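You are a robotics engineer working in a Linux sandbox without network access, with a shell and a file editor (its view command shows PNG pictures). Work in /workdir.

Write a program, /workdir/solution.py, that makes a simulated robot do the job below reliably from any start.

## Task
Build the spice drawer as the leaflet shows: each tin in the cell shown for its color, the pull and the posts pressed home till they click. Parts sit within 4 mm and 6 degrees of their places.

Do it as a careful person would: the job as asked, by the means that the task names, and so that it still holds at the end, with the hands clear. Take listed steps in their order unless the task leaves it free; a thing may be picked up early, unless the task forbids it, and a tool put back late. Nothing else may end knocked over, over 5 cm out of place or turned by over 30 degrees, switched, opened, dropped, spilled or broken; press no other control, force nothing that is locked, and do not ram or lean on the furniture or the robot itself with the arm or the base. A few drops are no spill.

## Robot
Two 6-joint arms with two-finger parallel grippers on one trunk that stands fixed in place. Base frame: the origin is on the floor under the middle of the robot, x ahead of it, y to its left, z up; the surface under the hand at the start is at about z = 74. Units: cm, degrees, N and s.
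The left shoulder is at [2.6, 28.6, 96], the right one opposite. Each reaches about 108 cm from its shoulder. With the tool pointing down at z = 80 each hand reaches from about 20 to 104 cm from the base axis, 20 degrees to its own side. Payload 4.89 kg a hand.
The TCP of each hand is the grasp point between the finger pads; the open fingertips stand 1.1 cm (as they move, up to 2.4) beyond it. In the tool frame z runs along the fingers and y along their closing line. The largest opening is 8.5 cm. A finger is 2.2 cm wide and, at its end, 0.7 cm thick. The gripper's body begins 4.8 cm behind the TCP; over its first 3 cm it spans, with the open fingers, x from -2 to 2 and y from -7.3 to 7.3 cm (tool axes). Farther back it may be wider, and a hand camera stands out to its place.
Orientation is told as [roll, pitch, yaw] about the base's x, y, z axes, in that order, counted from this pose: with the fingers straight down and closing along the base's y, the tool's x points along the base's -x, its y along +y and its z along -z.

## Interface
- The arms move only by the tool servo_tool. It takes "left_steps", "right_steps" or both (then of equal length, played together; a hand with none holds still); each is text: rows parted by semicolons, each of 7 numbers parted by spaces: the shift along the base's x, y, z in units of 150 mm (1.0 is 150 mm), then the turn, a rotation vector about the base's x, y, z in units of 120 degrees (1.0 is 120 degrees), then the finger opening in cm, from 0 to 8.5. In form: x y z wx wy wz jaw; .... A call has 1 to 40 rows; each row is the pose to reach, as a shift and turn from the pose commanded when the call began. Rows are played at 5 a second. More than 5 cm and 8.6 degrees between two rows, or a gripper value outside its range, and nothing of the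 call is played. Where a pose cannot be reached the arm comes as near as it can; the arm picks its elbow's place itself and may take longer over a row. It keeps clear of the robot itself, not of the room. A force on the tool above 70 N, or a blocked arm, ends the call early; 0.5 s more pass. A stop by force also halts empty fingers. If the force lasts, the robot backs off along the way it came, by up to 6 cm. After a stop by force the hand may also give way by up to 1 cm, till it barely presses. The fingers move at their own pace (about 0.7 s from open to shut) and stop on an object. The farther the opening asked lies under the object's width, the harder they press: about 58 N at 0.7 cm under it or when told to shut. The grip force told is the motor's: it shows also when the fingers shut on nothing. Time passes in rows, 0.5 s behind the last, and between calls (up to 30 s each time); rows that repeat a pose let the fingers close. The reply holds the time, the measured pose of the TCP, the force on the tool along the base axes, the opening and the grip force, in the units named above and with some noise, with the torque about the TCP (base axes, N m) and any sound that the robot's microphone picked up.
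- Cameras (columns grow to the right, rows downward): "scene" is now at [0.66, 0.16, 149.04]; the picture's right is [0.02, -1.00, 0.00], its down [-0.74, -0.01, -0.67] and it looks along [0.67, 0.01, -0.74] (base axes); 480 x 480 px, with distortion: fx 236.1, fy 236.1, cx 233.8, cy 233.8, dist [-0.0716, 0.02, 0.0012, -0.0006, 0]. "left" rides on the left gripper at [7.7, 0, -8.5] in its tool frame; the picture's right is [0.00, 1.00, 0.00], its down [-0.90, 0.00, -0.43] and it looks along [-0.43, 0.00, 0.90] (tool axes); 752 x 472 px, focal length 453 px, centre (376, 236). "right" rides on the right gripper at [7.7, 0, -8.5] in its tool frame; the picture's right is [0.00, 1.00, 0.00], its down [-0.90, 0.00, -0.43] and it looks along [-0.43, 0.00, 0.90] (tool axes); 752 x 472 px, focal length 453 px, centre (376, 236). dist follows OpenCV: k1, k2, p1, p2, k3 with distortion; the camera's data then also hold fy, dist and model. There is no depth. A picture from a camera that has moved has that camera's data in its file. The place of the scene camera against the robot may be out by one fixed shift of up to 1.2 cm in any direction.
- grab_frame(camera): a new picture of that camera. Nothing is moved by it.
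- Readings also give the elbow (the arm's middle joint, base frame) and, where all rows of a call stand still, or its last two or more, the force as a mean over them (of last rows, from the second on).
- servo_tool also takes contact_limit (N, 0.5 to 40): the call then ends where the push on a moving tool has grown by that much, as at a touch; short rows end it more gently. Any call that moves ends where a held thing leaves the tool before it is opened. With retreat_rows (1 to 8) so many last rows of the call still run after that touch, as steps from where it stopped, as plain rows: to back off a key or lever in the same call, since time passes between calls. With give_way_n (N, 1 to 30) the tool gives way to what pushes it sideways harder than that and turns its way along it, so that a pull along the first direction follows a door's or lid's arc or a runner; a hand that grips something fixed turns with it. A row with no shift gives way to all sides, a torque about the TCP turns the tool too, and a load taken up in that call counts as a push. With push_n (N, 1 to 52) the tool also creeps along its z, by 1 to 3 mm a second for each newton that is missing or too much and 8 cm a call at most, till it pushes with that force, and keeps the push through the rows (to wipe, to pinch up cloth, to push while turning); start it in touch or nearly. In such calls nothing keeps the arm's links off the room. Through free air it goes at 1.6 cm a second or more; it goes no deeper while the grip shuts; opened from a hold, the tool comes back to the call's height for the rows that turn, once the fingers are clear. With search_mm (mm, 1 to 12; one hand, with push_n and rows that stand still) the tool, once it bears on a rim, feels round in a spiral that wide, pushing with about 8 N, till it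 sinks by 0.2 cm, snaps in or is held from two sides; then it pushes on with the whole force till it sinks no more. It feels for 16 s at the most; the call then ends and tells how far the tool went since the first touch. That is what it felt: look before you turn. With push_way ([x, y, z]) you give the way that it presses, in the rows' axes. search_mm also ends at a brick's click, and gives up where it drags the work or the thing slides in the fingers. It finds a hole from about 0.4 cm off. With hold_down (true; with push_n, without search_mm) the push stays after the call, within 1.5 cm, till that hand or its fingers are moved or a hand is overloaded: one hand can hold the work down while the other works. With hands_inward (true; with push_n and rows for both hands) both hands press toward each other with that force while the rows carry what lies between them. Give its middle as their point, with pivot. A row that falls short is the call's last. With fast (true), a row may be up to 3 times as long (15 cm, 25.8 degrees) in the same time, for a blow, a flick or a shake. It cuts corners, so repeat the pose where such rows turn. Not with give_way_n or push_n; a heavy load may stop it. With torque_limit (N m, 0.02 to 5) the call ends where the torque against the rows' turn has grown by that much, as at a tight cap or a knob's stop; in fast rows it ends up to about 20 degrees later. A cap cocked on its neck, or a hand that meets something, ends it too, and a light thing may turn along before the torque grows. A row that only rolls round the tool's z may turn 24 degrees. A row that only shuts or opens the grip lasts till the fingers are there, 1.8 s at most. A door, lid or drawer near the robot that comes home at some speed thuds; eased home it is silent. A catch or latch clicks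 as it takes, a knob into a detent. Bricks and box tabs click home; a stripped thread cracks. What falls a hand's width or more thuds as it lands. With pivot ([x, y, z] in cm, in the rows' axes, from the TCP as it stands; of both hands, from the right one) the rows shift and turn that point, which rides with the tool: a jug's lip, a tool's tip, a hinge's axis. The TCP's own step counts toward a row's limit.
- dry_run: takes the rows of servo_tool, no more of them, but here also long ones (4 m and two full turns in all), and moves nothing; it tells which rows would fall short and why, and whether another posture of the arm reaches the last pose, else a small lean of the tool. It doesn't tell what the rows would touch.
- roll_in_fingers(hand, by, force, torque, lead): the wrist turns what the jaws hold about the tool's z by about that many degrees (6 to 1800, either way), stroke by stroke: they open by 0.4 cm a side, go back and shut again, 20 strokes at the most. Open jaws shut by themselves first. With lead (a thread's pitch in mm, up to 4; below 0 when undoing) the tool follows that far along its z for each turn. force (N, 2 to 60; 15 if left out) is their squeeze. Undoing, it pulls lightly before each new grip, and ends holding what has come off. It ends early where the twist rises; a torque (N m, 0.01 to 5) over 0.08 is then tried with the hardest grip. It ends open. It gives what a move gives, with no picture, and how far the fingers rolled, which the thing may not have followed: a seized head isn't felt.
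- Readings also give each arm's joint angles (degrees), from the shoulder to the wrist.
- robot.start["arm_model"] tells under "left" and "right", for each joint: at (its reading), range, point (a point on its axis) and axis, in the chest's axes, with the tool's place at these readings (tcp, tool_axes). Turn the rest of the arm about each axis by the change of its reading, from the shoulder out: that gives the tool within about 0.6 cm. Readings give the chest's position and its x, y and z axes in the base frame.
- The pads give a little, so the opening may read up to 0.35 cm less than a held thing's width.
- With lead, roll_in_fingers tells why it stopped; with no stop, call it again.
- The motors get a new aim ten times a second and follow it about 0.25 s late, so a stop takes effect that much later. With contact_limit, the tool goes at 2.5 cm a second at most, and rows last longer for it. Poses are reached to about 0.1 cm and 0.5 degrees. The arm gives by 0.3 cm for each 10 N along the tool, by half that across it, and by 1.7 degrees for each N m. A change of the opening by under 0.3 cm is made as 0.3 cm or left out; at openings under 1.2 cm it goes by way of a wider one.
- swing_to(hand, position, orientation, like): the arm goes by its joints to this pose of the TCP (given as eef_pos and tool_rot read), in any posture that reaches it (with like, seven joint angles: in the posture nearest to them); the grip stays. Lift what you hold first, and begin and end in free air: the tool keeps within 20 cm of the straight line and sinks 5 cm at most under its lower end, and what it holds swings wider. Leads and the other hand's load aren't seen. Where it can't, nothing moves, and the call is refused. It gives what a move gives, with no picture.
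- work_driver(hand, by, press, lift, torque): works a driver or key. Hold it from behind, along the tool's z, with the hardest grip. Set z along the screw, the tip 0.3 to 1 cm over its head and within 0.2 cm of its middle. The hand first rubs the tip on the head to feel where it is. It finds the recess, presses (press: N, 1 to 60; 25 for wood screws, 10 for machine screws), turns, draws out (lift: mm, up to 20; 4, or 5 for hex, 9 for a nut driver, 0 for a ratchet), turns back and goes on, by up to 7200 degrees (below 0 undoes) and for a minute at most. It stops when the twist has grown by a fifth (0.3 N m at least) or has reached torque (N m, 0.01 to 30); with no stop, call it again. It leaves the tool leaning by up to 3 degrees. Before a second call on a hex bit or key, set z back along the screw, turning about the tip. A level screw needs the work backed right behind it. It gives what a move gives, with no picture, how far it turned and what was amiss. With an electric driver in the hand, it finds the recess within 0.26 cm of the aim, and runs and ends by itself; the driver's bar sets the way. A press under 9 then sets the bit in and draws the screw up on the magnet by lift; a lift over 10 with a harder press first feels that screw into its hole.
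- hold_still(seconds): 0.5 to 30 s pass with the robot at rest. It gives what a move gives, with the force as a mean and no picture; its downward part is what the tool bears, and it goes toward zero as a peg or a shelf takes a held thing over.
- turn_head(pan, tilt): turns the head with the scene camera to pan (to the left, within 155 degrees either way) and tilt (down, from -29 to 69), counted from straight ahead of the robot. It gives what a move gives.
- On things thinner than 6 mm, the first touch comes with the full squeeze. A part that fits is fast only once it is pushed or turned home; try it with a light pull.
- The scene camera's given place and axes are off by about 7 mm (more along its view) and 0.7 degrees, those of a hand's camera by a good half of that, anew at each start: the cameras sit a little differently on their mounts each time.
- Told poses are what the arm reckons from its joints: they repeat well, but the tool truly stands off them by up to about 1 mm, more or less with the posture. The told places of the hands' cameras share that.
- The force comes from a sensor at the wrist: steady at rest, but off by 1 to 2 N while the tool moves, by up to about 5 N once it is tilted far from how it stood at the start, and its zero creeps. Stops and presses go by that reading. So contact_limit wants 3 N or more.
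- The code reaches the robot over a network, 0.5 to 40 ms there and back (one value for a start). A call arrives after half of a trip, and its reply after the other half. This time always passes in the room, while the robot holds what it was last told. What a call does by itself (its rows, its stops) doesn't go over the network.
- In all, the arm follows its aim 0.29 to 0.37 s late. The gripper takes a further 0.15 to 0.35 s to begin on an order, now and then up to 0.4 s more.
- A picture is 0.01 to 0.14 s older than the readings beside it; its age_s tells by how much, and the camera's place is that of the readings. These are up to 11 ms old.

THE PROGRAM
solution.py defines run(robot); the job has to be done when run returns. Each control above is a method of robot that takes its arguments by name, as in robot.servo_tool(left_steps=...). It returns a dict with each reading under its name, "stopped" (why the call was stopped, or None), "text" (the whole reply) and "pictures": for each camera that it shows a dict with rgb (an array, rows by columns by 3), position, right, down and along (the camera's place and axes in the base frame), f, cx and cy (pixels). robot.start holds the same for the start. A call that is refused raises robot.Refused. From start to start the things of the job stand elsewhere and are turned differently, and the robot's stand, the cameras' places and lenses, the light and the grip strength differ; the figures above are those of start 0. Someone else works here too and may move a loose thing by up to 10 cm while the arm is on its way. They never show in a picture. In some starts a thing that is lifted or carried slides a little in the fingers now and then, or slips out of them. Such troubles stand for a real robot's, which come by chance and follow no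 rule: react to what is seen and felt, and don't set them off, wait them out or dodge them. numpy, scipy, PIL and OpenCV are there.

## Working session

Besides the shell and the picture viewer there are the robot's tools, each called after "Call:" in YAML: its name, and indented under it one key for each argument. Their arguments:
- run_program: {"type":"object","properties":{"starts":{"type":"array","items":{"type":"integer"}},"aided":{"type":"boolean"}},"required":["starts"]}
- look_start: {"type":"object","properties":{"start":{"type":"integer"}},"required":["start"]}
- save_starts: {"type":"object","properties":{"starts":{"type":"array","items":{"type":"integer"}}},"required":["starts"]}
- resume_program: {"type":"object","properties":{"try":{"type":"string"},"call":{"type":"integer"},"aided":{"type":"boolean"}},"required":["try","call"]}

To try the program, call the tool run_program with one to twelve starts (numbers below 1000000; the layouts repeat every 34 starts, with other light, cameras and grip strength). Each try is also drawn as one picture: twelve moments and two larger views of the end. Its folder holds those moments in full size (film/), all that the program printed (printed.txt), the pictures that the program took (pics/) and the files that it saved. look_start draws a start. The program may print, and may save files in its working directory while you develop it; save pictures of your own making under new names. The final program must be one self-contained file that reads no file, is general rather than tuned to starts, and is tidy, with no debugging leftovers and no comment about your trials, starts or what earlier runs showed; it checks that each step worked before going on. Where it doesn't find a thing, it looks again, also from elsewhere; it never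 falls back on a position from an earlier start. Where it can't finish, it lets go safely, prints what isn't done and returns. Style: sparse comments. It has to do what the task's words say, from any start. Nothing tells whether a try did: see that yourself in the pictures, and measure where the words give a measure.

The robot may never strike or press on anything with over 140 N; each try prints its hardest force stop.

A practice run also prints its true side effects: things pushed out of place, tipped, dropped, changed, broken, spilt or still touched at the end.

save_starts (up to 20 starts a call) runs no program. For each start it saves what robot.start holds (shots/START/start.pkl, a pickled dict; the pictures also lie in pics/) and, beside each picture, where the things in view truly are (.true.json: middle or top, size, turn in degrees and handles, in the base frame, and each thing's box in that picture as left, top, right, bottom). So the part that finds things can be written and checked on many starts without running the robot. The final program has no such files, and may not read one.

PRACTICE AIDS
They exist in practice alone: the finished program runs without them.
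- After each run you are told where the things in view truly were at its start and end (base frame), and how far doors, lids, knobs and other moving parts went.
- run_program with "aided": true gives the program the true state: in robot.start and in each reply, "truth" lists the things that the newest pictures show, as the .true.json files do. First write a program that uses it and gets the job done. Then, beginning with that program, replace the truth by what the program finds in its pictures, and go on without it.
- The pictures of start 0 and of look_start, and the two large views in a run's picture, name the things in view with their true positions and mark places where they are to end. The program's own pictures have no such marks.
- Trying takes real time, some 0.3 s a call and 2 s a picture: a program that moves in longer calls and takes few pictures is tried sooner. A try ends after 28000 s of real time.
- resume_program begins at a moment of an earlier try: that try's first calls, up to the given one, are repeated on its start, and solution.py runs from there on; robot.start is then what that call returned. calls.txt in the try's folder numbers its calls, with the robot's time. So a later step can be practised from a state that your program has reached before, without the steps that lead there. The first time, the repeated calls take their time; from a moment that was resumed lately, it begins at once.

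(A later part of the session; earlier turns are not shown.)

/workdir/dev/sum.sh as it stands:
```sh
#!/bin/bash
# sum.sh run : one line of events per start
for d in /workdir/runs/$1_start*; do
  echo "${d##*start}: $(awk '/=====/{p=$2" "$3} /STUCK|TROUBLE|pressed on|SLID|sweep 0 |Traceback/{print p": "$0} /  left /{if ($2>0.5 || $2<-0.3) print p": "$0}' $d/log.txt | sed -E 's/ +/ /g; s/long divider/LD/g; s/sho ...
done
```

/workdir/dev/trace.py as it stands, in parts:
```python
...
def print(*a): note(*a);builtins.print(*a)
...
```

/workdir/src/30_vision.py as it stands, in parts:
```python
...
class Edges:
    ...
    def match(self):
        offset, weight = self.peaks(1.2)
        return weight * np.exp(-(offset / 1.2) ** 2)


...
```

Call:
run_program:
  starts: [136,138,139,140,142,143,145,146,148,149,151,152]

```text
start 136: the program ran to its end; ended at 1003 s after 560 calls; force stops 0; side effects: none; picture: runs/026_start136/film.png
truly, at the start (base frame, cm): spice drawer box middle [69.7, 3.1, 77.1], turned -85.0 degrees; long divider middle [90.4, 10.7, 77.3], turned -106.0 degrees; long divider middle [93.9, 9.7, 77.3], turned -106.0 degrees; short divider middle [72.3, 42.8, 77.3], turned -10.0 degrees; short divider middle [71.6, 39.1, 77.3], turned -10.0 degrees; short divider middle [71.0, 35.3, 77.3], turned -10.0 degrees; slotted drawer front middle [69.1, 24.8, 80.6], turned -95.0 degrees; paprika tin middle [71.0, -28.7, 77.9], turned 178.0 degrees; basil tin middle [93.1, -10.9, 77.9], turned 94.0 degrees; curry tin middle [60.6, -23.6, 77.9], turned 10.0 degrees; salt tin middle [72.8, -19.9, 77.9], turned 60.0 degrees; gallery rail middle [79.6, -39.5, 76.1], turned -18.0 degrees; gallery rail middle [78.3, -43.5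, 76.1], turned -18.0 degrees; edge pull middle [91.7, 31.4, 74.9], turned 173.0 degrees; rail post middle [84.2, -18.6, 78.1], turned -93.0 degrees; rail post middle [83.9, -22.8, 78.1], turned -93.0 degrees
truly, at the end (base frame, cm): spice drawer box middle [69.7, 3.1, 77.1], turned -85.0 degrees; long divider middle [66.4, 2.4, 77.5], turned -85.0 degrees; long divider middle [73.0, 2.9, 77.5], turned -85.0 degrees; short divider middle [69.1, 9.2, 77.5], turned 5.0 degrees; short divider middle [69.7, 2.7, 77.5], turned -175.0 degrees; short divider middle [70.3, -3.9, 77.5], turned 5.0 degrees; slotted drawer front middle [68.3, 18.0, 80.2], turned -85.0 degrees; paprika tin middle [68.8, 12.6, 78.7], turned -177.0 degrees; basil tin middle [76.0, 6.5, 78.7], turned 93.0 degrees; curry tin middle [63.4, -1.2, 78.7], turned 16.0 degrees; salt tin middle [70.6, -7.2, 78.7], turned 60.0 degrees; gallery rail middle [80.1, 3.6, 84.3], turned -85.0 degrees; gallery rail middle [59.4, 1.8, 84.3], turned -85.0 degrees; edge pull middle [68.2, 18.8, 85.2], turned -85.0 degrees; rail post middle [60.3, -9.2, 81.9], turned -100.0 degrees; rail post middle [58.4, 12.7, 81.9], turned -63.0 degrees
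The spice drawer is built.

start 138: the program ran to its end; ended at 837 s after 493 calls; force stops 0; side effects: none; picture: runs/026_start138/film.png
truly, at the start (base frame, cm): spice drawer box middle [72.9, 4.7, 77.1], turned -95.0 degrees; long divider middle [90.6, 1.2, 77.3], turned -86.0 degrees; long divider middle [94.2, 1.4, 77.3], turned -86.0 degrees; short divider middle [72.9, 40.5, 77.3], turned -5.0 degrees; short divider middle [72.6, 36.8, 77.3], turned -5.0 degrees; short divider middle [72.3, 33.0, 77.3], turned -5.0 degrees; slotted drawer front middle [75.4, 25.2, 80.6], turned -88.0 degrees; paprika tin middle [65.9, -19.2, 77.9], turned 6.0 degrees; basil tin middle [97.4, -23.6, 77.9], turned -37.0 degrees; curry tin middle [80.0, -49.3, 77.9], turned 58.0 degrees; salt tin middle [74.9, -18.2, 77.9], turned 113.0 degrees; gallery rail middle [70.8, -31.3, 76.1], turned -15.0 degrees; gallery rail middle [69.7, -35.4, 76.1], turned -15.0 degrees; edge pull middle [93.7, 44.9, 74.9], turned 9.0 degrees; rail post middle [87.0, -21.6, 78.1], turned -89.0 degrees; rail post middle [87.1, -25.8, 78.1], turned -89.0 degrees
truly, at the end (base frame, cm): spice drawer box middle [72.9, 4.7, 77.1], turned -95.0 degrees; long divider middle [69.6, 4.5, 77.5], turned -95.0 degrees; long divider middle [76.2, 4.0, 77.5], turned -95.0 degrees; short divider middle [72.3, -2.3, 77.5], turned -5.0 degrees; short divider middle [72.9, 4.3, 77.5], turned -5.0 degrees; short divider middle [73.4, 10.8, 77.5], turned -5.0 degrees; slotted drawer front middle [74.1, 19.7, 80.2], turned -95.0 degrees; paprika tin middle [73.7, 14.1, 78.7], turned 3.0 degrees; basil tin middle [79.8, 7.1, 78.7], turned -40.0 degrees; curry tin middle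 [65.9, 1.5, 78.7], turned 55.0 degrees; salt tin middle [72.0, -5.4, 78.7], turned 109.0 degrees; gallery rail middle [62.5, 5.1, 84.3], turned -95.0 degrees; gallery rail middle [83.2, 3.4, 84.3], turned -94.0 degrees; edge pull middle [74.1, 20.5, 85.2], turned -95.0 degrees; rail post middle [61.6, -5.9, 81.9], turned -95.0 degrees; rail post middle [63.4, 16.0, 81.9], turned -94.0 degrees
The spice drawer is built.

start 139: the program ran to its end; ended at 812 s after 472 calls; force stops 0; side effects: none; picture: runs/026_start139/film.png
truly, at the start (base frame, cm): spice drawer box middle [70.4, 0.9, 77.1], turned -92.0 degrees; long divider middle [89.5, -5.1, 77.3], turned -86.0 degrees; long divider middle [93.1, -4.9, 77.3], turned -86.0 degrees; short divider middle [69.0, 42.1, 77.3], turned 20.0 degrees; short divider middle [70.3, 38.6, 77.3], turned 20.0 degrees; short divider middle [71.7, 35.0, 77.3], turned 20.0 degrees; slotted drawer front middle [71.5, 22.3, 80.6], turned -82.0 degrees; paprika tin middle [95.5, -32.7, 77.9], turned 144.0 degrees; basil tin middle [71.1, -20.2, 77.9], turned -100.0 degrees; curry tin middle [84.7, -45.7, 77.9], turned -22.0 degrees; salt tin middle [69.6, -30.7, 77.9], turned -72.0 degrees; gallery rail middle [67.0, -38.5, 76.1], turned -2.0 degrees; gallery rail middle [66.9, -42.7, 76.1], turned -2.0 degrees; edge pull middle [93.0, 25.6, 74.9], turned -176.0 degrees; rail post middle [82.5, -19.9, 78.1], turned -99.0 degrees; rail post middle [81.9, -24.0, 78.1], turned -99.0 degrees
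truly, at the end (base frame, cm): spice drawer box middle [70.4, 0.9, 77.1], turned -92.0 degrees; long divider middle [67.1, 0.5, 77.5], turned -92.0 degrees; long divider middle [73.7, 0.3, 77.5], turned -92.0 degrees; short divider middle [70.6, 7.0, 77.5], turned -2.0 degrees; short divider middle [70.4, 0.4, 77.5], turned -2.0 degrees; short divider middle [70.2, -6.2, 77.5], turned -2.0 degrees; slotted drawer front middle [70.9, 15.9, 80.2], turned -92.0 degrees; paprika tin middle [70.8, 10.3, 78.7], turned 172.0 degrees; basil tin middle [77.0, 3.5, 78.7], turned -102.0 degrees; curry tin middle [63.6, -2.7, 78.7], turned -25.0 degrees; salt tin middle [70.0, -9.4, 78.7], turned -74.0 degrees; gallery rail middle [80.8, 0.1, 84.3], turned 88.0 degrees; gallery rail middle [59.9, 0.8, 84.3], turned 88.0 degrees; edge pull middle [70.9, 16.6, 85.2], turned -92.0 degrees; rail post middle [59.6, -10.2, 81.9], turned -92.0 degrees; rail rest middle [66.9, -40.6, 74.8], turned -92.0 degrees
The spice drawer is built.

start 140: the program ran to its end; ended at 805 s after 499 calls; force stops 0; side effects: none; picture: runs/026_start140/film.png
truly, at the start (base frame, cm): spice drawer box middle [69.9, -3.7, 77.1], turned -86.0 degrees; long divider middle [87.2, -5.3, 77.3], turned -92.0 degrees; long divider middle [90.8, -5.4, 77.3], turned -92.0 degrees; short divider middle [73.9, 38.0, 77.3], turned 4.0 degrees; short divider middle [74.2, 34.2, 77.3], turned 4.0 degrees; short divider middle [74.5, 30.4, 77.3], turned 4.0 degrees; slotted drawer front middle [76.3, 16.9, 80.6], turned -92.0 degrees; paprika tin middle [69.5, -34.9, 77.9], turned -105.0 degrees; basil tin middle [68.5, -24.5, 77.9], turned -101.0 degrees; curry tin middle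 [53.2, -26.5, 77.9], turned 11.0 degrees; salt tin middle [79.8, -54.4, 77.9], turned 47.0 degrees; gallery rail middle [72.0, -41.7, 76.1], turned 0.0 degrees; gallery rail middle [72.0, -45.9, 76.1], turned 0.0 degrees; edge pull middle [92.7, 42.5, 74.9], turned 23.0 degrees; rail post middle [85.1, -24.1, 78.1], turned -91.0 degrees; rail post middle [85.0, -28.3, 78.1], turned -91.0 degrees
truly, at the end (base frame, cm): spice drawer box middle [70.0, -3.7, 77.1], turned -86.0 degrees; long divider middle [66.7, -4.4, 77.5], turned -86.0 degrees; long divider middle [73.3, -3.9, 77.5], turned -86.0 degrees; short divider middle [69.6, 2.4, 77.5], turned 4.0 degrees; short divider middle [70.0, -4.2, 77.5], turned 4.0 degrees; short divider middle [70.5, -10.8, 77.5], turned 4.0 degrees; slotted drawer front middle [68.9, 11.3, 80.2], turned -86.0 degrees; paprika tin middle [69.3, 5.7, 78.7], turned -102.0 degrees; basil tin middle [76.3, -0.5, 78.7], turned -101.0 degrees; curry tin middle [63.6, -8.0, 78.7], turned 14.0 degrees; salt tin middle [70.7, -14.0, 78.7], turned 47.0 degrees; gallery rail middle [59.7, -5.0, 84.3], turned -86.0 degrees; gallery rail middle [80.4, -3.5, 84.3], turned 94.0 degrees; edge pull middle [68.8, 12.0, 85.2], turned -86.0 degrees; rail post middle [60.4, -15.9, 81.9], turned -86.0 degrees; rail rest middle [72.0, -43.8, 74.8], turned -90.0 degrees
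The spice drawer is built.

start 142: the program ran to its end; ended at 762 s after 473 calls; force stops 0; side effects: none; picture: runs/026_start142/film.png
truly, at the start (base frame, cm): spice drawer box middle [68.1, 4.9, 77.1], turned -91.0 degrees; long divider middle [89.6, 5.1, 77.3], turned -109.0 degrees; long divider middle [93.0, 4.0, 77.3], turned -109.0 degrees; short divider middle [81.7, 42.9, 77.3], turned 7.0 degrees; short divider middle [82.1, 39.1, 77.3], turned 7.0 degrees; short divider middle [82.6, 35.4, 77.3], turned 7.0 degrees; slotted drawer front middle [69.5, 26.2, 80.6], turned -92.0 degrees; paprika tin middle [63.0, -17.7, 77.9], turned 59.0 degrees; basil tin middle [57.8, -29.8, 77.9], turned 71.0 degrees; curry tin middle [83.4, -47.1, 77.9], turned -8.0 degrees; salt tin middle [79.9, -17.6, 77.9], turned -97.0 degrees; gallery rail middle [75.8, -36.1, 76.1], turned -3.0 degrees; gallery rail middle [75.5, -40.3, 76.1], turned -3.0 degrees; edge pull middle [93.3, 23.1, 74.9], turned 99.0 degrees; rail post middle [93.0, -15.6, 78.1], turned -84.0 degrees; rail post middle [93.4, -19.7, 78.1], turned -84.0 degrees
truly, at the end (base frame, cm): spice drawer box middle [68.1, 4.9, 77.1], turned -91.0 degrees; long divider middle [64.8, 4.4, 77.5], turned -91.0 degrees; long divider middle [71.4, 4.3, 77.5], turned -91.0 degrees; short divider middle [68.1, -2.3, 77.5], turned -1.0 degrees; short divider middle [68.3, 11.0, 77.5], turned -1.0 degrees; short divider middle [68.1, 4.4, 77.5], turned -1.0 degrees; slotted drawer front middle [68.3, 19.9, 80.2], turned -91.0 degrees; paprika tin middle [68.4, 14.2, 78.7], turned 56.0 degrees; basil tin middle [74.7, 7.5, 78.7], turned 69.0 degrees; curry tin middle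 [61.6, 1.3, 78.7], turned -10.0 degrees; salt tin middle [68.0, -5.6, 78.7], turned -99.0 degrees; gallery rail middle [78.6, 4.2, 84.3], turned 89.0 degrees; gallery rail middle [57.8, 4.5, 84.3], turned -91.0 degrees; edge pull middle [68.4, 20.7, 85.2], turned -91.0 degrees; rail post middle [57.9, 15.6, 81.9], turned -62.0 degrees
The spice drawer is built.

start 143: the program ran to its end; ended at 805 s after 470 calls; force stops 0; side effects: none; picture: runs/026_start143/film.png
truly, at the start (base frame, cm): spice drawer box middle [69.9, 5.2, 77.1], turned -88.0 degrees; long divider middle [88.7, 9.6, 77.3], turned -89.0 degrees; long divider middle [92.3, 9.7, 77.3], turned -89.0 degrees; short divider middle [82.7, 44.2, 77.3], turned -18.0 degrees; short divider middle [81.5, 40.6, 77.3], turned -18.0 degrees; short divider middle [80.4, 37.0, 77.3], turned -18.0 degrees; slotted drawer front middle [73.4, 25.3, 80.6], turned -88.0 degrees; paprika tin middle [69.3, -19.5, 77.9], turned 53.0 degrees; basil tin middle [94.2, -27.7, 77.9], turned 29.0 degrees; curry tin middle [59.9, -20.1, 77.9], turned -48.0 degrees; salt tin middle [81.1, -50.1, 77.9], turned 0.0 degrees; gallery rail middle [74.0, -36.7, 76.1], turned 0.0 degrees; gallery rail middle [74.0, -40.9, 76.1], turned 0.0 degrees; edge pull middle [101.7, 37.5, 74.9], turned 104.0 degrees; rail post middle [83.5, -18.2, 78.1], turned -90.0 degrees; rail post middle [83.5, -22.4, 78.1], turned -90.0 degrees
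truly, at the end (base frame, cm): spice drawer box middle [69.9, 5.2, 77.1], turned -88.0 degrees; long divider middle [66.6, 4.5, 77.5], turned -88.0 degrees; long divider middle [73.2, 4.8, 77.5], turned -88.0 degrees; short divider middle [69.9, 4.7, 77.5], turned 2.0 degrees; short divider middle [69.6, 11.3, 77.5], turned 2.0 degrees; short divider middle [70.2, -1.9, 77.5], turned 2.0 degrees; slotted drawer front middle [69.4, 20.2, 80.2], turned -88.0 degrees; paprika tin middle [69.6, 14.6, 78.7], turned 63.0 degrees; basil tin middle [76.4, 8.1, 78.7], turned 31.0 degrees; curry tin middle [63.5, 1.1, 78.7], turned -46.0 degrees; salt tin middle [70.3, -5.1, 78.7], turned -1.0 degrees; gallery rail middle [59.6, 4.3, 84.3], turned -88.0 degrees; gallery rail middle [80.4, 5.0, 84.3], turned 92.0 degrees; edge pull middle [69.4, 20.9, 85.2], turned -88.0 degrees; rail post middle [80.7, -5.9, 81.9], turned -84.0 degrees; rail post middle [79.9, 16.1, 81.9], turned -87.0 degrees
The spice drawer is built.

start 145: the program ran to its end; ended at 1228 s after 760 calls; force stops 0; side effects: none; picture: runs/026_start145/film.png
truly, at the start (base frame, cm): spice drawer box middle [69.8, 4.7, 77.1], turned -92.0 degrees; long divider middle [91.2, -4.2, 77.3], turned -92.0 degrees; long divider middle [94.8, -4.3, 77.3], turned -92.0 degrees; short divider middle [65.0, 42.0, 77.3], turned -2.0 degrees; short divider middle [64.9, 38.2, 77.3], turned -2.0 degrees; short divider middle [64.8, 34.4, 77.3], turned -2.0 degrees; slotted drawer front middle [72.5, 26.0, 80.6], turned -85.0 degrees; paprika tin middle [74.9, -50.7, 77.9], turned -133.0 degrees; basil tin middle [71.8, -16.4, 77.9], turned 18.0 degrees; curry tin middle [61.8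, -29.1, 77.9], turned 151.0 degrees; salt tin middle [74.5, -28.4, 77.9], turned -68.0 degrees; gallery rail middle [77.9, -38.0, 76.1], turned -10.0 degrees; gallery rail middle [77.1, -42.2, 76.1], turned -10.0 degrees; edge pull middle [95.1, 34.8, 74.9], turned 141.0 degrees; rail post middle [83.9, -18.1, 78.1], turned -84.0 degrees; rail post middle [84.4, -22.3, 78.1], turned -84.0 degrees
truly, at the end (base frame, cm): spice drawer box middle [69.8, 4.7, 77.1], turned -92.0 degrees; long divider middle [66.5, 4.3, 77.5], turned -92.0 degrees; long divider middle [73.1, 4.1, 77.5], turned -92.0 degrees; short divider middle [69.9, 4.2, 77.5], turned -2.0 degrees; short divider middle [70.0, 10.8, 77.5], turned -2.0 degrees; short divider middle [69.6, -2.4, 77.5], turned -2.0 degrees; slotted drawer front middle [70.2, 19.7, 80.2], turned -92.0 degrees; paprika tin middle [70.2, 14.1, 78.7], turned 91.0 degrees; basil tin middle [76.4, 7.4, 78.7], turned 17.0 degrees; curry tin middle [63.1, 1.1, 78.7], turned 151.0 degrees; salt tin middle [69.5, -5.7, 78.7], turned -70.0 degrees; gallery rail middle [59.5, 4.5, 84.3], turned -92.0 degrees; gallery rail middle [80.3, 3.9, 84.3], turned 88.0 degrees; edge pull middle [70.3, 20.5, 85.2], turned -92.0 degrees; slotted rest middle [64.9, 38.2, 75.2], turned -2.0 degrees
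The spice drawer is built.

start 146: the program ran to its end; ended at 1197 s after 578 calls; force stops 0; side effects: none; picture: runs/026_start146/film.png
truly, at the start (base frame, cm): spice drawer box middle [67.2, 3.7, 77.1], turned -94.0 degrees; long divider middle [86.5, 5.8, 77.3], turned -83.0 degrees; long divider middle [90.1, 6.2, 77.3], turned -83.0 degrees; short divider middle [71.4, 44.9, 77.3], turned 24.0 degrees; short divider middle [72.9, 41.4, 77.3], turned 24.0 degrees; short divider middle [74.4, 37.9, 77.3], turned 24.0 degrees; slotted drawer front middle [70.2, 25.8, 80.6], turned -98.0 degrees; paprika tin middle [56.6, -31.0, 77.9], turned -80.0 degrees; basil tin middle [79.6, -18.8, 77.9], turned -162.0 degrees; curry tin middle [67.0, -19.4, 77.9], turned -143.0 degrees; salt tin middle [69.1, -29.2, 77.9], turned -5.0 degrees; gallery rail middle [74.1, -40.2, 76.1], turned -12.0 degrees; gallery rail middle [73.2, -44.3, 76.1], turned -12.0 degrees; edge pull middle [97.7, 27.1, 74.9], turned -152.0 degrees; rail post middle [90.5, -14.6, 78.1], turned -90.0 degrees; rail post middle [90.5, -23.0, 78.1], turned -90.0 degrees
truly, at the end (base frame, cm): spice drawer box middle [67.2, 3.7, 77.1], turned -94.0 degrees; long divider middle [63.8, 3.4, 77.5], turned -94.0 degrees; long divider middle [70.4, 3.0, 77.5], turned -94.0 degrees; short divider middle [66.7, -3.3, 77.5], turned -4.0 degrees; short divider middle [67.5, 9.8, 77.5], turned -4.0 degrees; short divider middle [67.1, 3.3, 77.5], turned -4.0 degrees; slotted drawer front middle [68.1, 18.7, 80.2], turned -94.0 degrees; paprika tin middle [67.8, 13.2, 78.7], turned -84.0 degrees; basil tin middle [74.0, 6.2, 78.7], turned -166.0 degrees; curry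 tin middle [60.3, 0.4, 78.7], turned -100.0 degrees; salt tin middle [66.4, -6.6, 78.7], turned -8.0 degrees; gallery rail middle [56.8, 3.9, 84.3], turned -94.0 degrees; gallery rail middle [77.5, 2.6, 84.3], turned 86.0 degrees; edge pull middle [68.2, 19.5, 85.2], turned -94.0 degrees; rail post middle [56.1, -7.1, 81.9], turned -94.0 degrees
The spice drawer is built.

start 148: the program ran to its end; ended at 708 s after 313 calls; force stops 0; side effects: sp salt on the floor; picture: runs/026_start148/film.png
truly, at the start (base frame, cm): spice drawer box middle [69.9, 4.3, 77.1], turned -90.0 degrees; long divider middle [86.6, 5.0, 77.3], turned -82.0 degrees; long divider middle [90.1, 5.6, 77.3], turned -82.0 degrees; short divider middle [69.4, 44.4, 77.3], turned 29.0 degrees; short divider middle [71.2, 41.0, 77.3], turned 29.0 degrees; short divider middle [73.1, 37.7, 77.3], turned 29.0 degrees; slotted drawer front middle [72.0, 26.6, 80.6], turned -84.0 degrees; paprika tin middle [69.7, -18.1, 77.9], turned -151.0 degrees; basil tin middle [66.1, -49.2, 77.9], turned -42.0 degrees; curry tin middle [60.2, -22.3, 77.9], turned 165.0 degrees; salt tin middle [69.3, -27.9, 77.9], turned -94.0 degrees; gallery rail middle [76.0, -36.8, 76.1], turned -1.0 degrees; gallery rail middle [75.9, -41.0, 76.1], turned -1.0 degrees; edge pull middle [93.1, 45.4, 74.9], turned 35.0 degrees; rail post middle [84.6, -17.9, 78.1], turned -92.0 degrees; rail post middle [84.4, -22.1, 78.1], turned -92.0 degrees
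truly, at the end (base frame, cm): spice drawer box middle [69.9, 4.2, 77.1], turned -90.0 degrees; long divider middle [66.6, 3.7, 77.5], turned -90.0 degrees; long divider middle [73.2, 3.8, 77.5], turned -90.0 degrees; short divider middle [69.9, 10.3, 77.5], turned 0.0 degrees; short divider middle [70.0, 3.8, 77.5], turned 0.0 degrees; short divider middle [69.9, -2.9, 77.5], turned 0.0 degrees; slotted drawer front middle [69.9, 19.2, 80.2], turned -90.0 degrees; paprika tin middle [69.7, -18.1, 77.9], turned -151.0 degrees; basil tin middle [66.1, -49.2, 77.9], turned -42.0 degrees; curry tin middle [60.2, -22.3, 77.9], turned 165.0 degrees; salt tin middle [56.6, -52.2, 2.8], turned -91.0 degrees; gallery rail middle [75.6, -37.8, 76.1], turned 10.0 degrees; gallery rail middle [75.9, -41.2, 76.1], turned 2.0 degrees; edge pull middle [69.9, 19.9, 85.2], turned -90.0 degrees; rail post middle [84.6, -17.9, 78.1], turned -92.0 degrees; rail post middle [84.4, -22.1, 78.1], turned -92.0 degrees
Stopped: the blue tin was not found. Not fitted: blue tin, yellow tin, green tin, red tin, post, post, post, post, rail, rail.

start 149: the program ran to its end; ended at 867 s after 508 calls; force stops 0; side effects: none; picture: runs/026_start149/film.png
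truly, at the start (base frame, cm): spice drawer box middle [66.9, -2.3, 77.1], turned -80.0 degrees; long divider middle [86.5, -6.3, 77.3], turned -90.0 degrees; long divider middle [90.1, -6.3, 77.3], turned -90.0 degrees; short divider middle [65.6, 36.4, 77.3], turned 10.0 degrees; short divider middle [66.2, 32.7, 77.3], turned 10.0 degrees; short divider middle [66.9, 29.0, 77.3], turned 10.0 degrees; slotted drawer front middle [68.5, 19.7, 80.6], turned -89.0 degrees; paprika tin middle [94.5, -35.6, 77.9], turned -21.0 degrees; basil tin middle [71.6, -25.6, 77.9], turned -95.0 degrees; curry tin middle [63.7, -26.1, 77.9], turned -83.0 degrees; salt tin middle [65.2, -34.8, 77.9], turned -83.0 degrees; gallery rail middle [72.2, -45.8, 76.1], turned -14.0 degrees; gallery rail middle [71.2, -49.9, 76.1], turned -14.0 degrees; edge pull middle [86.0, 28.9, 74.9], turned 165.0 degrees; rail post middle [82.9, -25.0, 78.1], turned -89.0 degrees; rail post middle [82.9, -29.2, 78.1], turned -89.0 degrees
truly, at the end (base frame, cm): spice drawer box middle [66.9, -2.3, 77.1], turned -80.0 degrees; long divider middle [63.8, -3.4, 77.5], turned -80.0 degrees; long divider middle [70.3, -2.2, 77.5], turned -80.0 degrees; short divider middle [65.9, 3.7, 77.5], turned 10.0 degrees; short divider middle [67.1, -2.8, 77.5], turned 10.0 degrees; short divider middle [68.1, -9.3, 77.5], turned 10.0 degrees; slotted drawer front middle [64.3, 12.4, 80.2], turned -80.0 degrees; paprika tin middle [65.3, 6.9, 78.7], turned -27.0 degrees; basil tin middle [72.9, 1.7, 78.7], turned -95.0 degrees; curry tin middle [61.1, -7.1, 78.7], turned -89.0 degrees; salt tin middle [68.8, -12.6, 78.7], turned -89.0 degrees; gallery rail middle [56.8, -4.6, 84.3], turned -80.0 degrees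; gallery rail middle [77.3, -1.0, 84.3], turned -80.0 degrees; edge pull middle [64.2, 13.1, 85.2], turned -80.0 degrees; rail post middle [79.2, -11.8, 81.9], turned -95.0 degrees; rail post middle [75.4, 9.9, 81.9], turned -95.0 degrees
The spice drawer is built.

start 151: the program ran to its end; ended at 970 s after 541 calls; force stops 0; side effects: none; picture: runs/026_start151/film.png
truly, at the start (base frame, cm): spice drawer box middle [74.9, 5.6, 77.1], turned -88.0 degrees; long divider middle [91.0, 6.6, 77.3], turned -88.0 degrees; long divider middle [94.6, 6.7, 77.3], turned -88.0 degrees; short divider middle [70.9, 42.9, 77.3], turned -7.0 degrees; short divider middle [70.5, 39.2, 77.3], turned -7.0 degrees; short divider middle [70.0, 35.4, 77.3], turned -7.0 degrees; slotted drawer front middle [77.5, 25.9, 80.6], turned -90.0 degrees; paprika tin middle [65.4, -16.8, 77.9], turned 64.0 degrees; basil tin middle [66.2, -27.5, 77.9], turned 144.0 degrees; curry tin middle [99.0, -22.4, 77.9], turned -90.0 degrees; salt tin middle [77.6, -28.9, 77.9], turned 32.0 degrees; gallery rail middle [78.3, -41.6, 76.1], turned 31.0 degrees; gallery rail middle [80.5, -45.2, 76.1], turned 31.0 degrees; edge pull middle [89.1, 34.8, 74.9], turned 139.0 degrees; rail post middle [88.9, -17.4, 78.1], turned -89.0 degrees; rail post middle [88.9, -21.6, 78.1], turned -89.0 degrees
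truly, at the end (base frame, cm): spice drawer box middle [74.9, 5.6, 77.1], turned -88.0 degrees; long divider middle [71.6, 5.0, 77.5], turned -88.0 degrees; long divider middle [78.2, 5.2, 77.5], turned -88.0 degrees; short divider middle [74.9, 5.1, 77.5], turned 2.0 degrees; short divider middle [74.7, 11.7, 77.5], turned 2.0 degrees; short divider middle [75.2, -1.5, 77.5], turned 2.0 degrees; slotted drawer front middle [74.3, 20.5, 80.2], turned -88.0 degrees; paprika tin middle [74.7, 15.0, 78.7], turned 66.0 degrees; basil tin middle [81.5, 8.5, 78.7], turned 146.0 degrees; curry tin middle [68.4, 1.5, 78.7], turned -72.0 degrees; salt tin middle [75.3, -4.8, 78.7], turned 35.0 degrees; gallery rail middle [64.6, 4.6, 84.3], turned 92.0 degrees; gallery rail middle [85.3, 5.5, 84.3], turned -88.0 degrees; edge pull middle [74.3, 21.2, 85.2], turned -88.0 degrees; rail post middle [84.9, 16.4, 81.9], turned -88.0 degrees; rail post middle [65.0, -6.3, 81.9], turned -88.0 degrees
The spice drawer is built.

start 152: the program ran to its end; ended at 794 s after 481 calls; force stops 0; side effects: none; picture: runs/026_start152/film.png
truly, at the start (base frame, cm): spice drawer box middle [72.0, 1.2, 77.1], turned -91.0 degrees; long divider middle [91.3, -3.3, 77.3], turned -91.0 degrees; long divider middle [94.9, -3.4, 77.3], turned -91.0 degrees; short divider middle [77.4, 40.4, 77.3], turned -23.0 degrees; short divider middle [75.9, 36.9, 77.3], turned -23.0 degrees; short divider middle [74.5, 33.4, 77.3], turned -23.0 degrees; slotted drawer front middle [69.7, 21.1, 80.6], turned -87.0 degrees; paprika tin middle [76.6, -33.6, 77.9], turned 151.0 degrees; basil tin middle [73.2, -24.4, 77.9], turned -125.0 degrees; curry tin middle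 [63.2, -24.6, 77.9], turned -96.0 degrees; salt tin middle [61.8, -53.2, 77.9], turned 179.0 degrees; gallery rail middle [76.2, -42.1, 76.1], turned -2.0 degrees; gallery rail middle [76.1, -46.3, 76.1], turned -2.0 degrees; edge pull middle [92.3, 22.7, 74.9], turned 18.0 degrees; rail post middle [90.0, -23.8, 78.1], turned -86.0 degrees; rail post middle [90.3, -28.0, 78.1], turned -86.0 degrees
truly, at the end (base frame, cm): spice drawer box middle [72.2, 1.2, 77.1], turned -91.0 degrees; long divider middle [68.9, 0.8, 77.5], turned -91.0 degrees; long divider middle [75.5, 0.7, 77.5], turned -91.0 degrees; short divider middle [72.3, 7.4, 77.5], turned -1.0 degrees; short divider middle [72.2, 0.7, 77.5], turned -1.0 degrees; short divider middle [72.1, -5.9, 77.5], turned -1.0 degrees; slotted drawer front middle [72.4, 16.2, 80.2], turned -91.0 degrees; paprika tin middle [72.4, 10.7, 78.7], turned 150.0 degrees; basil tin middle [78.8, 4.1, 78.7], turned -125.0 degrees; curry tin middle [65.5, -2.4, 78.7], turned -96.0 degrees; salt tin middle [72.0, -9.0, 78.7], turned 178.0 degrees; gallery rail middle [82.6, 0.6, 84.3], turned 89.0 degrees; gallery rail middle [61.8, 0.9, 84.3], turned -91.0 degrees; edge pull middle [72.4, 17.0, 85.2], turned -91.0 degrees; rail post middle [82.7, 11.6, 81.9], turned -91.0 degrees; rail post middle [61.7, -10.1, 81.9], turned -91.0 degrees
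The spice drawer is built.
```

```bash
cd /workdir; dev/sum.sh 026; for s in 145 146 148; do echo == $s; grep -B3 -A1 "left the tool" runs/026_start$s/log.txt | sed -E 's/ +/ /g' | cut -c1-190; done
```

```text
136: SD: TROUBLE the SD slipped out of the fingers|SD: SLID|front : SLID|green tin: SLID|post : TROUBLE the post slipped out of the fingers|
138: post : sweep 0 0.3|post : sweep 0 0.3|
139: 
140: blue tin: TROUBLE the fingers missed the blue tin|post : sweep 0 0.3|
142: SD: sweep 0 0.3|pull : SLID|
143: post : sweep 0 0.3|post : sweep 0 0.3|
145: front : TROUBLE no way on with the front|front : TROUBLE no way on with the front|front : TROUBLE no way on with the front|front : TROUBLE no way on with the front|front : sweep 0 0.3|front : TROUBLE no way on with the front|front : TROUBLE no way on with the front|front : sweep 0 0.3|front : TROUBLE no way on with the front|post : pressed on 0 50 0.03|
146: LD: TROUBLE the LD slipped out of the fingers|yellow tin: TROUBLE the yellow tin slipped out of the fingers|
148: front : sweep 0 0.3|blue tin: TROUBLE the blue tin slipped out of the fingers|
149: green tin: TROUBLE the fingers missed the green tin|
151: LD: pressed on -9.85 0 0.01|LD: pressed on 9.85 0 -0.04|LD: TROUBLE the LD slipped out of the fingers|front : pressed on -9.0 0 -0.03|front : pressed on 9.0 0 -0.04|red tin: pressed on 0 0 0.01|post : sweep 0 0.3|
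152: LD: sweep 0 0.3|
== 145
== 146
 ~42 t: 118.9 l [86.46 5.86 79.94] [-83.1 0.2 0.1] e [0.06 0.24] F [0. 0.1 0.3] M [-0.01 0. 0. ] w 2.15 {'contact_limit': 5} 
 ~43 t: 121.0 l [86.46 5.87 79.94] [-83.1 0.2 0.2] e [0.01 0.1 ] F [0.1 0. 0.3] M [ 0. -0.02 0.01] w 0.61 
 ~44 t: 122.7 l [86.46 5.91 83.21] [-83.1 0.2 0.1] e [0.05 0.1 ] F [ 0.8 0.7 -1. ] M [-0.1 0.12 -0.01] w 0.61 
 ~45 t: 125.1 l [66.13 3.29 93.31] [-93.8 0.4 0.5] e [0.08 0.38] F [ 0.2 -0.2 0.3] M [0.02 0.03 0.01] w 0.0 stopped in row 9 (left hand): the held thing left the tool; the commanded pose is 
TROUBLE the long divider slipped out of the fingers
--
 ~310 t: 709.2 r [ 67.12 -19.4 81.85] [120.2 -0. 0. ] e [0.04 0.2 ] F [0.3 0.4 0.3] M [-0.06 0.06 0. ] w 7.8 {'contact_limit': 5} 
 ~311 t: 711.3 r [ 67.12 -19.4 81.87] [120. -0. 0.] e [0.02 0.2 ] F [0.1 0.4 0.6] M [-0.08 0.03 0. ] w 5.57 
 ~312 t: 712.6 r [ 67.14 -19.41 83.62] [120. -0. 0.] e [0.05 0. ] F [ 0. 0. -1.2] M [-0.01 0. -0.03] w 5.57 
 ~313 t: 714.5 r [66.07 -8.3 95.9 ] [118.2 0.2 -0.1] e [10.76 1.82] F [-0.4 0.3 0.2] M [-0.05 -0.05 -0.01] w 0.81 heard: thud | stopped in row 6 (right hand): the held thing left the tool; t
TROUBLE the yellow tin slipped out of the fingers
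== 148
 ~223 t: 417.1 r [ 69.18 -27.78 81.87] [-28.9 -0.3 0.2] e [0.04 0.37] F [1. 0.9 0.5] M [-0.11 0.14 0.02] w 7.84 {'contact_limit': 5} 
 ~224 t: 419.2 r [ 69.18 -27.79 81.89] [-29. -0.3 0.3] e [0.02 0.14] F [0.9 0.7 0.5] M [-0.11 0.14 0.01] w 5.6 
 ~225 t: 420.4 r [ 69.17 -27.82 83.7 ] [-29. -0.3 0.3] e [0.02 0. ] F [ 1.1 0.8 -0.4] M [-0.1 0.18 0.02] w 5.6 
 ~226 t: 422.1 r [ 69.36 -21.57 95.88] [-29. -0.2 0. ] e [22.37 0.79] F [ 0.8 -0.1 -0.3] M [0.01 0.1 0.01] w 0.48 stopped in row 5 (right hand): the held thing left the tool; the commanded p
TROUBLE the blue tin slipped out of the fingers
```

```bash
cd /workdir && for d in 023_start103 026_start146 026_start136 026_start151; do echo "== $d"; grep -E "left the tool|^hunt|^found|^again.*tin|slipped" runs/$d/log.txt | sed -E 's/ +/ /g; s/F \[.*w / w /' | cut -c1-130; done; echo; python3 - <<'EOF'
import glob,re
for f in sorted(glob.glob('/workdir/runs/0*_start*/log.txt')):
    stage='';ev=[]
    prev=None
    for l in open(f):
        if l.startswith('====='): stage=l[6:].strip()
        m=re.match(r'box q ([\d.]+) n (\d+)',l)
        if m and float(m[1])<0.3 and int(m[2])>25: ev.append(stage+':box q'+m[1])
        m=re.match(r'box again q ([\d.]+)',l)
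        if m and float(m[1])<0.4: ev.append(stage+':again q'+m[1])
        if 'not where' in l or 'missed' in l: ev.append(l.strip()[12:])
    if ev and int(f.split('/')[3][:3])>=17: print(f.split('/')[3], ev[:5])
EOF
```

```text
== 023_start103
 ~246 t: 430.9 r [ 72.16 -27.11 87.97] [-75. -0.1 -0.1] e [35.72 7.3 ]  w the measured one
TROUBLE the blue tin slipped out of the fingers
hunt blue tin ['#269', '#271', '#273'] q 0.61 off 0.5 [ 72.58 -27.37 77.86] [0. 0.01 1. ]
found blue tin [ 72.58 -27.37 77.9 ] [-117.03 0. -0. ]
== 026_start146
 ~45 t: 125.1 l [66.13 3.29 93.31] [-93.8 0.4 0.5] e [0.08 0.38]  w the measured one
TROUBLE the long divider slipped out of the fingers
hunt long divider ['#68', '#70', '#72'] q 0.25 off 24.8 [90.68 6.77 77.29] [0.04 0.24 0.97]
hunt long divider ['#74', '#76', '#78'] q 0.40 off 12.6 [78.51 3.4 77.74] [-0. -0.06 -1. ]
hunt long divider ['#98', '#100', '#102'] q 0.63 off 9.5 [67.29 4.97 78.02] [ 0.22 -0.98 0. ]
found long divider [67.29 4.97 78.02] [ 89.83 -12.67 -89.88]
 ~313 t: 714.5 r [66.07 -8.3 95.9 ] [118.2 0.2 -0.1] e [10.76 1.82]  w the measured one
TROUBLE the yellow tin slipped out of the fingers
hunt yellow tin ['#334', '#336', '#339'] q 0.80 off 20.0 [ 70.31 -27.87 76.82] [-0.92 0.39 -0.01]
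hunt yellow tin ['#341', '#343', '#345'] q 0.78 off 0.0 [ 70.32 -27.88 76.84] [ 1. -0. -0.01]
found yellow tin [ 70.32 -27.88 76.8 ] [115.27 90. 180. ]
== 026_start136
 ~120 t: 240.3 l [66.27 36.49 97.49] [-8.6 0.4 0.3] e [34.27 13.88]  w the measured one
TROUBLE the short divider slipped out of the fingers
hunt short divider ['#141', '#143', '#145'] q 0.68 off 7.9 [67.51 42.37 76.75] [-0. 1. 0.03]
found short divider [67.51 42.37 76.75] [166.48 0. 90. ]
 ~361 t: 667.5 r [72.46 -8.81 93.16] [-96.7 -0.3 0. ] e [18.06 3.12]  w the measured one
TROUBLE the post slipped out of the fingers
hunt post ['#384', '#386', '#388'] q 0.60 off 10.5 [ 72.04 -19.31 74.71] [-1. 0. 0.01]
found post [ 72.04 -19.31 74.7 ] [149.74 90. -0. ]
== 026_start151
 ~90 t: 212.2 l [78.17 8.34 87.9 ] [91.9 30.2 -0.1] e [0.08 0.23]  w the measured one
TROUBLE the long divider slipped out of the fingers
hunt long divider ['#113', '#115', '#118'] q 0.68 off 2.0 [76.53 4.19 80.22] [-0.22 -0. 0.98]
found long divider [76.53 4.19 80.22] [91.36 12.58 -0.24]

017_start11 ['pull is not where it was', 'pull is not where it was', 'pull is not where it was', 'pull is not where it was', ' pull is not where it was. Not fitted: blue tin, yellow tin, green tin, red tin, post, post, post, post, rail, rail, pull.']
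017_start31 ['long divider is not where it was']
017_start33 ['long divider is not where it was', 'post is not where it was', 'post is not where it was', 'post is not where it was', ' post is not where it was. Not fitted: post, post, post, post, rail, rail.']
019_start0 ['yellow tin is not where it was', 'rail is not where it was']
019_start8 ['fingers missed the pull', 'fingers missed the pull', 'fingers missed the pull', 'fingers missed the pull', 'fingers missed the pull']
020_start36 ['box is not where it was']
021_start46 ['fingers missed the pull']
021_start62 ['box is not where it was']
021_start64 ['fingers missed the blue tin']
021_start66 ['fingers missed the green tin']
022_start59 ['fingers missed the post', 'rail is not where it was', 'fingers missed the rail']
022_start66 ['fingers missed the long divider', 'fingers missed the long divider', 'fingers missed the long divider']
022_start73 ['post is not where it was']
022_start76 ['short divider is not where it was', 'fingers missed the yellow tin', 'fingers missed the post']
022_start79 ['fingers missed the long divider', 'fingers missed the long divider']
023_start123 ['fingers missed the red tin']
023_start125 ['box is not where it was', 'box is not where it was', 'box is not where it was', 'box is not where it was', 'post:box q0.29']
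023_start128 ['fingers missed the long divider', 'box is not where it was', 'box is not where it was', 'box is not where it was', 'box is not where it was']
023_start131 ['short divider:again q0.03', 'fingers missed the short divider', 'short divider:again q0.18', 'short divider:box q0.28', 'box is not where it was']
023_start133 ['post:box q0.28', 'box is not where it was', 'post:again q0.14']
023_start135 ['fingers missed the post']
025_start125 ['long divider is not where it was']
025_start128 ['long divider:box q0.06', 'long divider:again q0.36']
026_start140 ['fingers missed the blue tin']
026_start149 ['fingers missed the green tin']
```

```bash
cd /workdir && sed -n '/===== front/,/===== pull/p' runs/026_start145/log.txt | grep -v "depth" | sed -E 's/ +/ /g' | cut -c1-200 | head -24; cat src/10_geom.py | sed -n 1,140p
```

```text
===== front
chose front left 0.1 w 1.8 grip [ 0. 0. -1.01] [ 0. -0. 0.] at [-175.09 0. -0. ] 3.4 0
 ~156 t: 291.5 l [72.54 25.96 97.48] [-174.8 -0. 0. ] e [0.14 0.29] F [-0.2 -0.3 0. ] M [ 0.03 -0.05 0. ] w 8.52 
sight front #157 q 0.87 n 64 [-0.07 0.02 -0.06]
 ~158 t: 293.4 l [72.46 26.07 90.55] [-175.3 -0.1 0. ] e [0.12 0.18] F [0.1 0.1 0.2] M [0.01 0.02 0.02] w 3.4 
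 ~159 t: 296.2 l [72.58 25.98 85.57] [-175.3 0.4 0. ] e [0.05 0.43] F [-0.1 0. 0.1] M [ 0. -0.02 0.01] w 3.4 {'contact_limit': 5} 
 ~160 t: 298.2 l [72.58 25.98 85.57] [-175.3 0.4 0. ] e [0. 0.] F [0.7 0.2 0. ] M [-0.03 0. 0.02] w 1.8 
 ~161 t: 299.8 l [72.57 25.98 89.06] [-175.3 0.3 0. ] e [0.01 0.1 ] F [-0.1 0. -3.8] M [ 0. -0.03 0. ] w 1.8 
 ~162 t: 302.2 l [69.96 11.62 99.04] [178.3 0.3 -0.1] e [0.09 0.18] F [ 0.2 0.4 -3.7] M [-0.04 0.03 -0.01] w 1.8 
in hand #163 q 0.82 n 21 [-0.01 0.02 -0.02] loose 0.94 [-0.05 0.06 -0.32]
box q 0.83 n 166 [-0.02 0.06 -0.01 0.04] [0. 0.01 0.01 0.03]
TROUBLE no way on with the front
 ~164 t: 304.7 l [72.59 26.01 89.49] [-175.6 0.4 0.2] e [0.09 0.36] F [-0.5 -0.2 -3.4] M [ 0.03 -0.08 0.01] w 1.8 
in hand #165 q 0.87 n 21 [-0. 0.01 -0.07] loose 0.89 [-0.04 -0. 0.07]
 ~166 t: 306.0 l [72.6 26. 88.12] [-175.1 0.4 -0.3] e [0.05 0.33] F [ 0. -0.3 -3.4] M [ 0.04 -0.01 0.02] w 1.8 {'contact_limit': 5} 
 ~167 t: 307.2 l [72.6 26. 88.12] [-175.1 0.4 -0.3] e [0. 0.] F [ 0.1 0.1 -3.4] M [-0.01 0. 0.02] w 1.8 
 ~168 t: 308.4 l [72.63 25.99 87.8 ] [-175.1 0.4 -0.3] e [0.04 0. ] F [ 0.2 0.1 -3.2] M [-0.03 0.03 0.03] w 1.8 
 ~169 t: 309.6 l [72.62 26. 87.58] [-175.1 0.4 -0.3] e [0.02 0. ] F [ 0.4 0.2 -3.3] M [-0.04 0.03 0.01] w 1.8 
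 ~170 t: 310.8 l [72.62 26. 87.37] [-175.1 0.4 -0.3] e [0.01 0. ] F [ 0.3 -0.1 -3.2] M [0.02 0.03 0.01] w 1.8 
 ~171 t: 312.1 l [72.54 26.01 87.19] [-175.1 0.4 -0.3] e [0.08 0. ] F [-0.3 0.1 -3.1] M [ 0. -0.05 0.01] w 1.8 
 ~172 t: 313.3 l [72.54 26.01 86.94] [-175.1 0.4 -0.3] e [0.05 0. ] F [ 0.2 0.3 -3.2] M [-0.06 0.02 0.02] w 1.8 
 ~173 t: 315.3 l [72.59 26.01 85.56] [-175.1 0.5 -0.3] e [0.29 0.1 ] F [-0.6 0.1 -3. ] M [ 0. -0.09 0.01] w 1.8 {'contact_limit': 5} stopped in row 6 (left hand): touch
 ~174 t: 317.1 l [72.6 26.01 85.56] [-175.1 0.5 -0.3] e [0.01 0. ] F [-0.3 0.3 0. ] M [-0.04 -0.05 0.01] w 2.52 
 ~175 t: 318.7 l [72.56 26.03 89.94] [-175.1 0.5 -0.3] e [0.06 0. ] F [-0.3 0.1 -0.5] M [ 0. -0.05 -0.02] w 2.52 
"""Builds the spice drawer: dividers, front, pull, tins, posts and rails, in the leaflet's order.

Units are cm, degrees and N. Poses are 4 x 4 matrices in the base frame. A part's frame lies in the
middle of its top face, with x along its length.
"""
import contextlib
import copy
import itertools
from functools import lru_cache

import cv2
import numpy as np
from scipy.optimize import linear_sum_assignment
from scipy.spatial.distance import cdist
from scipy.spatial.transform import Rotation

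TABLE_Z = 74.0
DOWN = np.diag([-1.0, 1.0, -1.0, 1.0])


class Trouble(Exception):
    """A step did not work."""


def pose(p=(0, 0, 0), yaw=0.0, pitch=0.0, roll=0.0):
    a, b, c = np.radians([yaw, pitch, roll])
    ca, sa, cb, sb, cc, sc = np.cos(a), np.sin(a), np.cos(b), np.sin(b), np.cos(c), np.sin(c)
    return np.array([[ca * cb, ca * sb * sc - sa * cc, ca * sb * cc + sa * sc, p[0]],
                     [sa * cb, sa * sb * sc + ca * cc, sa * sb * cc - ca * sc, p[1]],
                     [-sb, cb * sc, cb * cc, p[2]],
                     [0, 0, 0, 1.0]])


def angles(T):
    """Yaw, pitch and roll of a pose."""
    return np.degrees([np.arctan2(T[1, 0], T[0, 0]), np.arcsin(np.clip(-T[2, 0], -1, 1)),
                       np.arctan2(T[2, 1], T[2, 2])])


def tool(p, yaw=0.0, pitch=0.0, roll=0.0):
    return pose(p, yaw, pitch, roll) @ DOWN


def inv(T):
    out = np.eye(4)
    out[:3, :3] = T[:3, :3].T
    out[:3, 3] = -T[:3, 3] @ T[:3, :3]
    return out


def apply(T, points):
    return np.asarray(points) @ T[:3, :3].T + T[:3, 3]


def shifted(T, by):
    out = T.copy()
    out[:3, 3] += by
    return out


def raised(T, height):
    return shifted(T, (0, 0, height))


def backed(T, by):
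    """A tool pose moved as nearly upward as the plane of the pads allows."""
    way = np.array([0, 0, 1]) - T[2, 1] * T[:3, 1]
    return shifted(T, by * way / np.linalg.norm(way))


def twist(v):
    """The pose for a shift v[:3] and a rotation vector v[3:6]."""
    out = np.eye(4)
    out[:3, :3] = cv2.Rodrigues(np.radians(np.asarray(v[3:6], float)))[0]
    out[:3, 3] = v[:3]
    return out


def untwist(T):
    return np.r_[T[:3, 3], np.degrees(cv2.Rodrigues(T[:3, :3])[0][:, 0])]


def blend(A, B, k):
    return B if k == 1 else A @ twist(k * untwist(inv(A) @ B))


def gap(A, B):
    """Distance and angle between two poses."""
    cosine = (np.sum(A[:3, :3] * B[:3, :3]) - 1) / 2
    return np.linalg.norm(A[:3, 3] - B[:3, 3]), np.degrees(np.arccos(np.clip(cosine, -1, 1)))


def wrap(angle, period=360.0):
    return (angle + period / 2) % period - period / 2


def block(x, y, z):
    """A solid from its three ranges: middle, half sizes and whether it is round."""
    ranges = np.sort(np.array([x, y, z], float))
    return np.r_[ranges.mean(1), np.ptp(ranges, axis=1) / 2, 0]


def rod(radius, z, at=(0, 0)):
    return np.r_[at, np.mean(z), radius, radius, abs(z[1] - z[0]) / 2, 1]


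class Solids:
    """Blocks and upright rods, each set with its own pose."""

    def __init__(self, placed):
        rows = np.array([s for _, solids in placed for s in solids]).reshape(-1, 7)
        self.frames = np.array([F for T, solids in placed for F in [inv(T)] * len(solids)]).reshape(-1, 4, 4)
        self.frames[:, :3, 3] -= rows[:, :3]
        self.half, self.round = rows[:, 3:6], rows[:, 6] > 0

    def local(self, points):
        return points @ self.frames[:, :3, :3].transpose(0, 2, 1) + self.frames[:, None, :3, 3]

    def distance(self, points):
        q = np.abs(self.local(points))
        q[self.round, :, 0] = np.hypot(q[self.round, :, 0], q[self.round, :, 1])
        q[self.round, :, 1] = 0
        q -= self.half[:, None]
        x, y, z = q[..., 0], q[..., 1], q[..., 2]
        outside = np.sqrt(np.maximum(x, 0) ** 2 + np.maximum(y, 0) ** 2 + np.maximum(z, 0) ** 2)
        return (outside + np.minimum(np.maximum(np.maximum(x, y), z), 0)).min(0, initial=np.inf)

    def hides(self, eye, points, shrink=0.03):
        """Which of the points can't be seen from the eye."""
        origin = self.local(eye[None])
        ray = self.local(points) - origin
        ray[np.abs(ray) < 1e-9] = 1e-9
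        half = self.half[:, None] - shrink
        ends = np.stack([(-half - origin) / ray, (half - origin) / ray])
        enter, leave = ends.min(0), ends.max(0)
        o, r = origin[self.round, :, :2], ray[self.round, :, :2]
        a, b, c = (r * r).sum(2), (o * r).sum(2), (o * o).sum(2) - half[self.round, :, 0] ** 2
        root = np.sqrt(np.maximum(b * b - a * c, 0))
        enter[self.round, :, 0], leave[self.round, :, 0] = (-b - root) / a, (-b + root) / a
        return (np.maximum(enter.max(2), 0) < np.minimum(leave.min(2), 1)).any(0)
```

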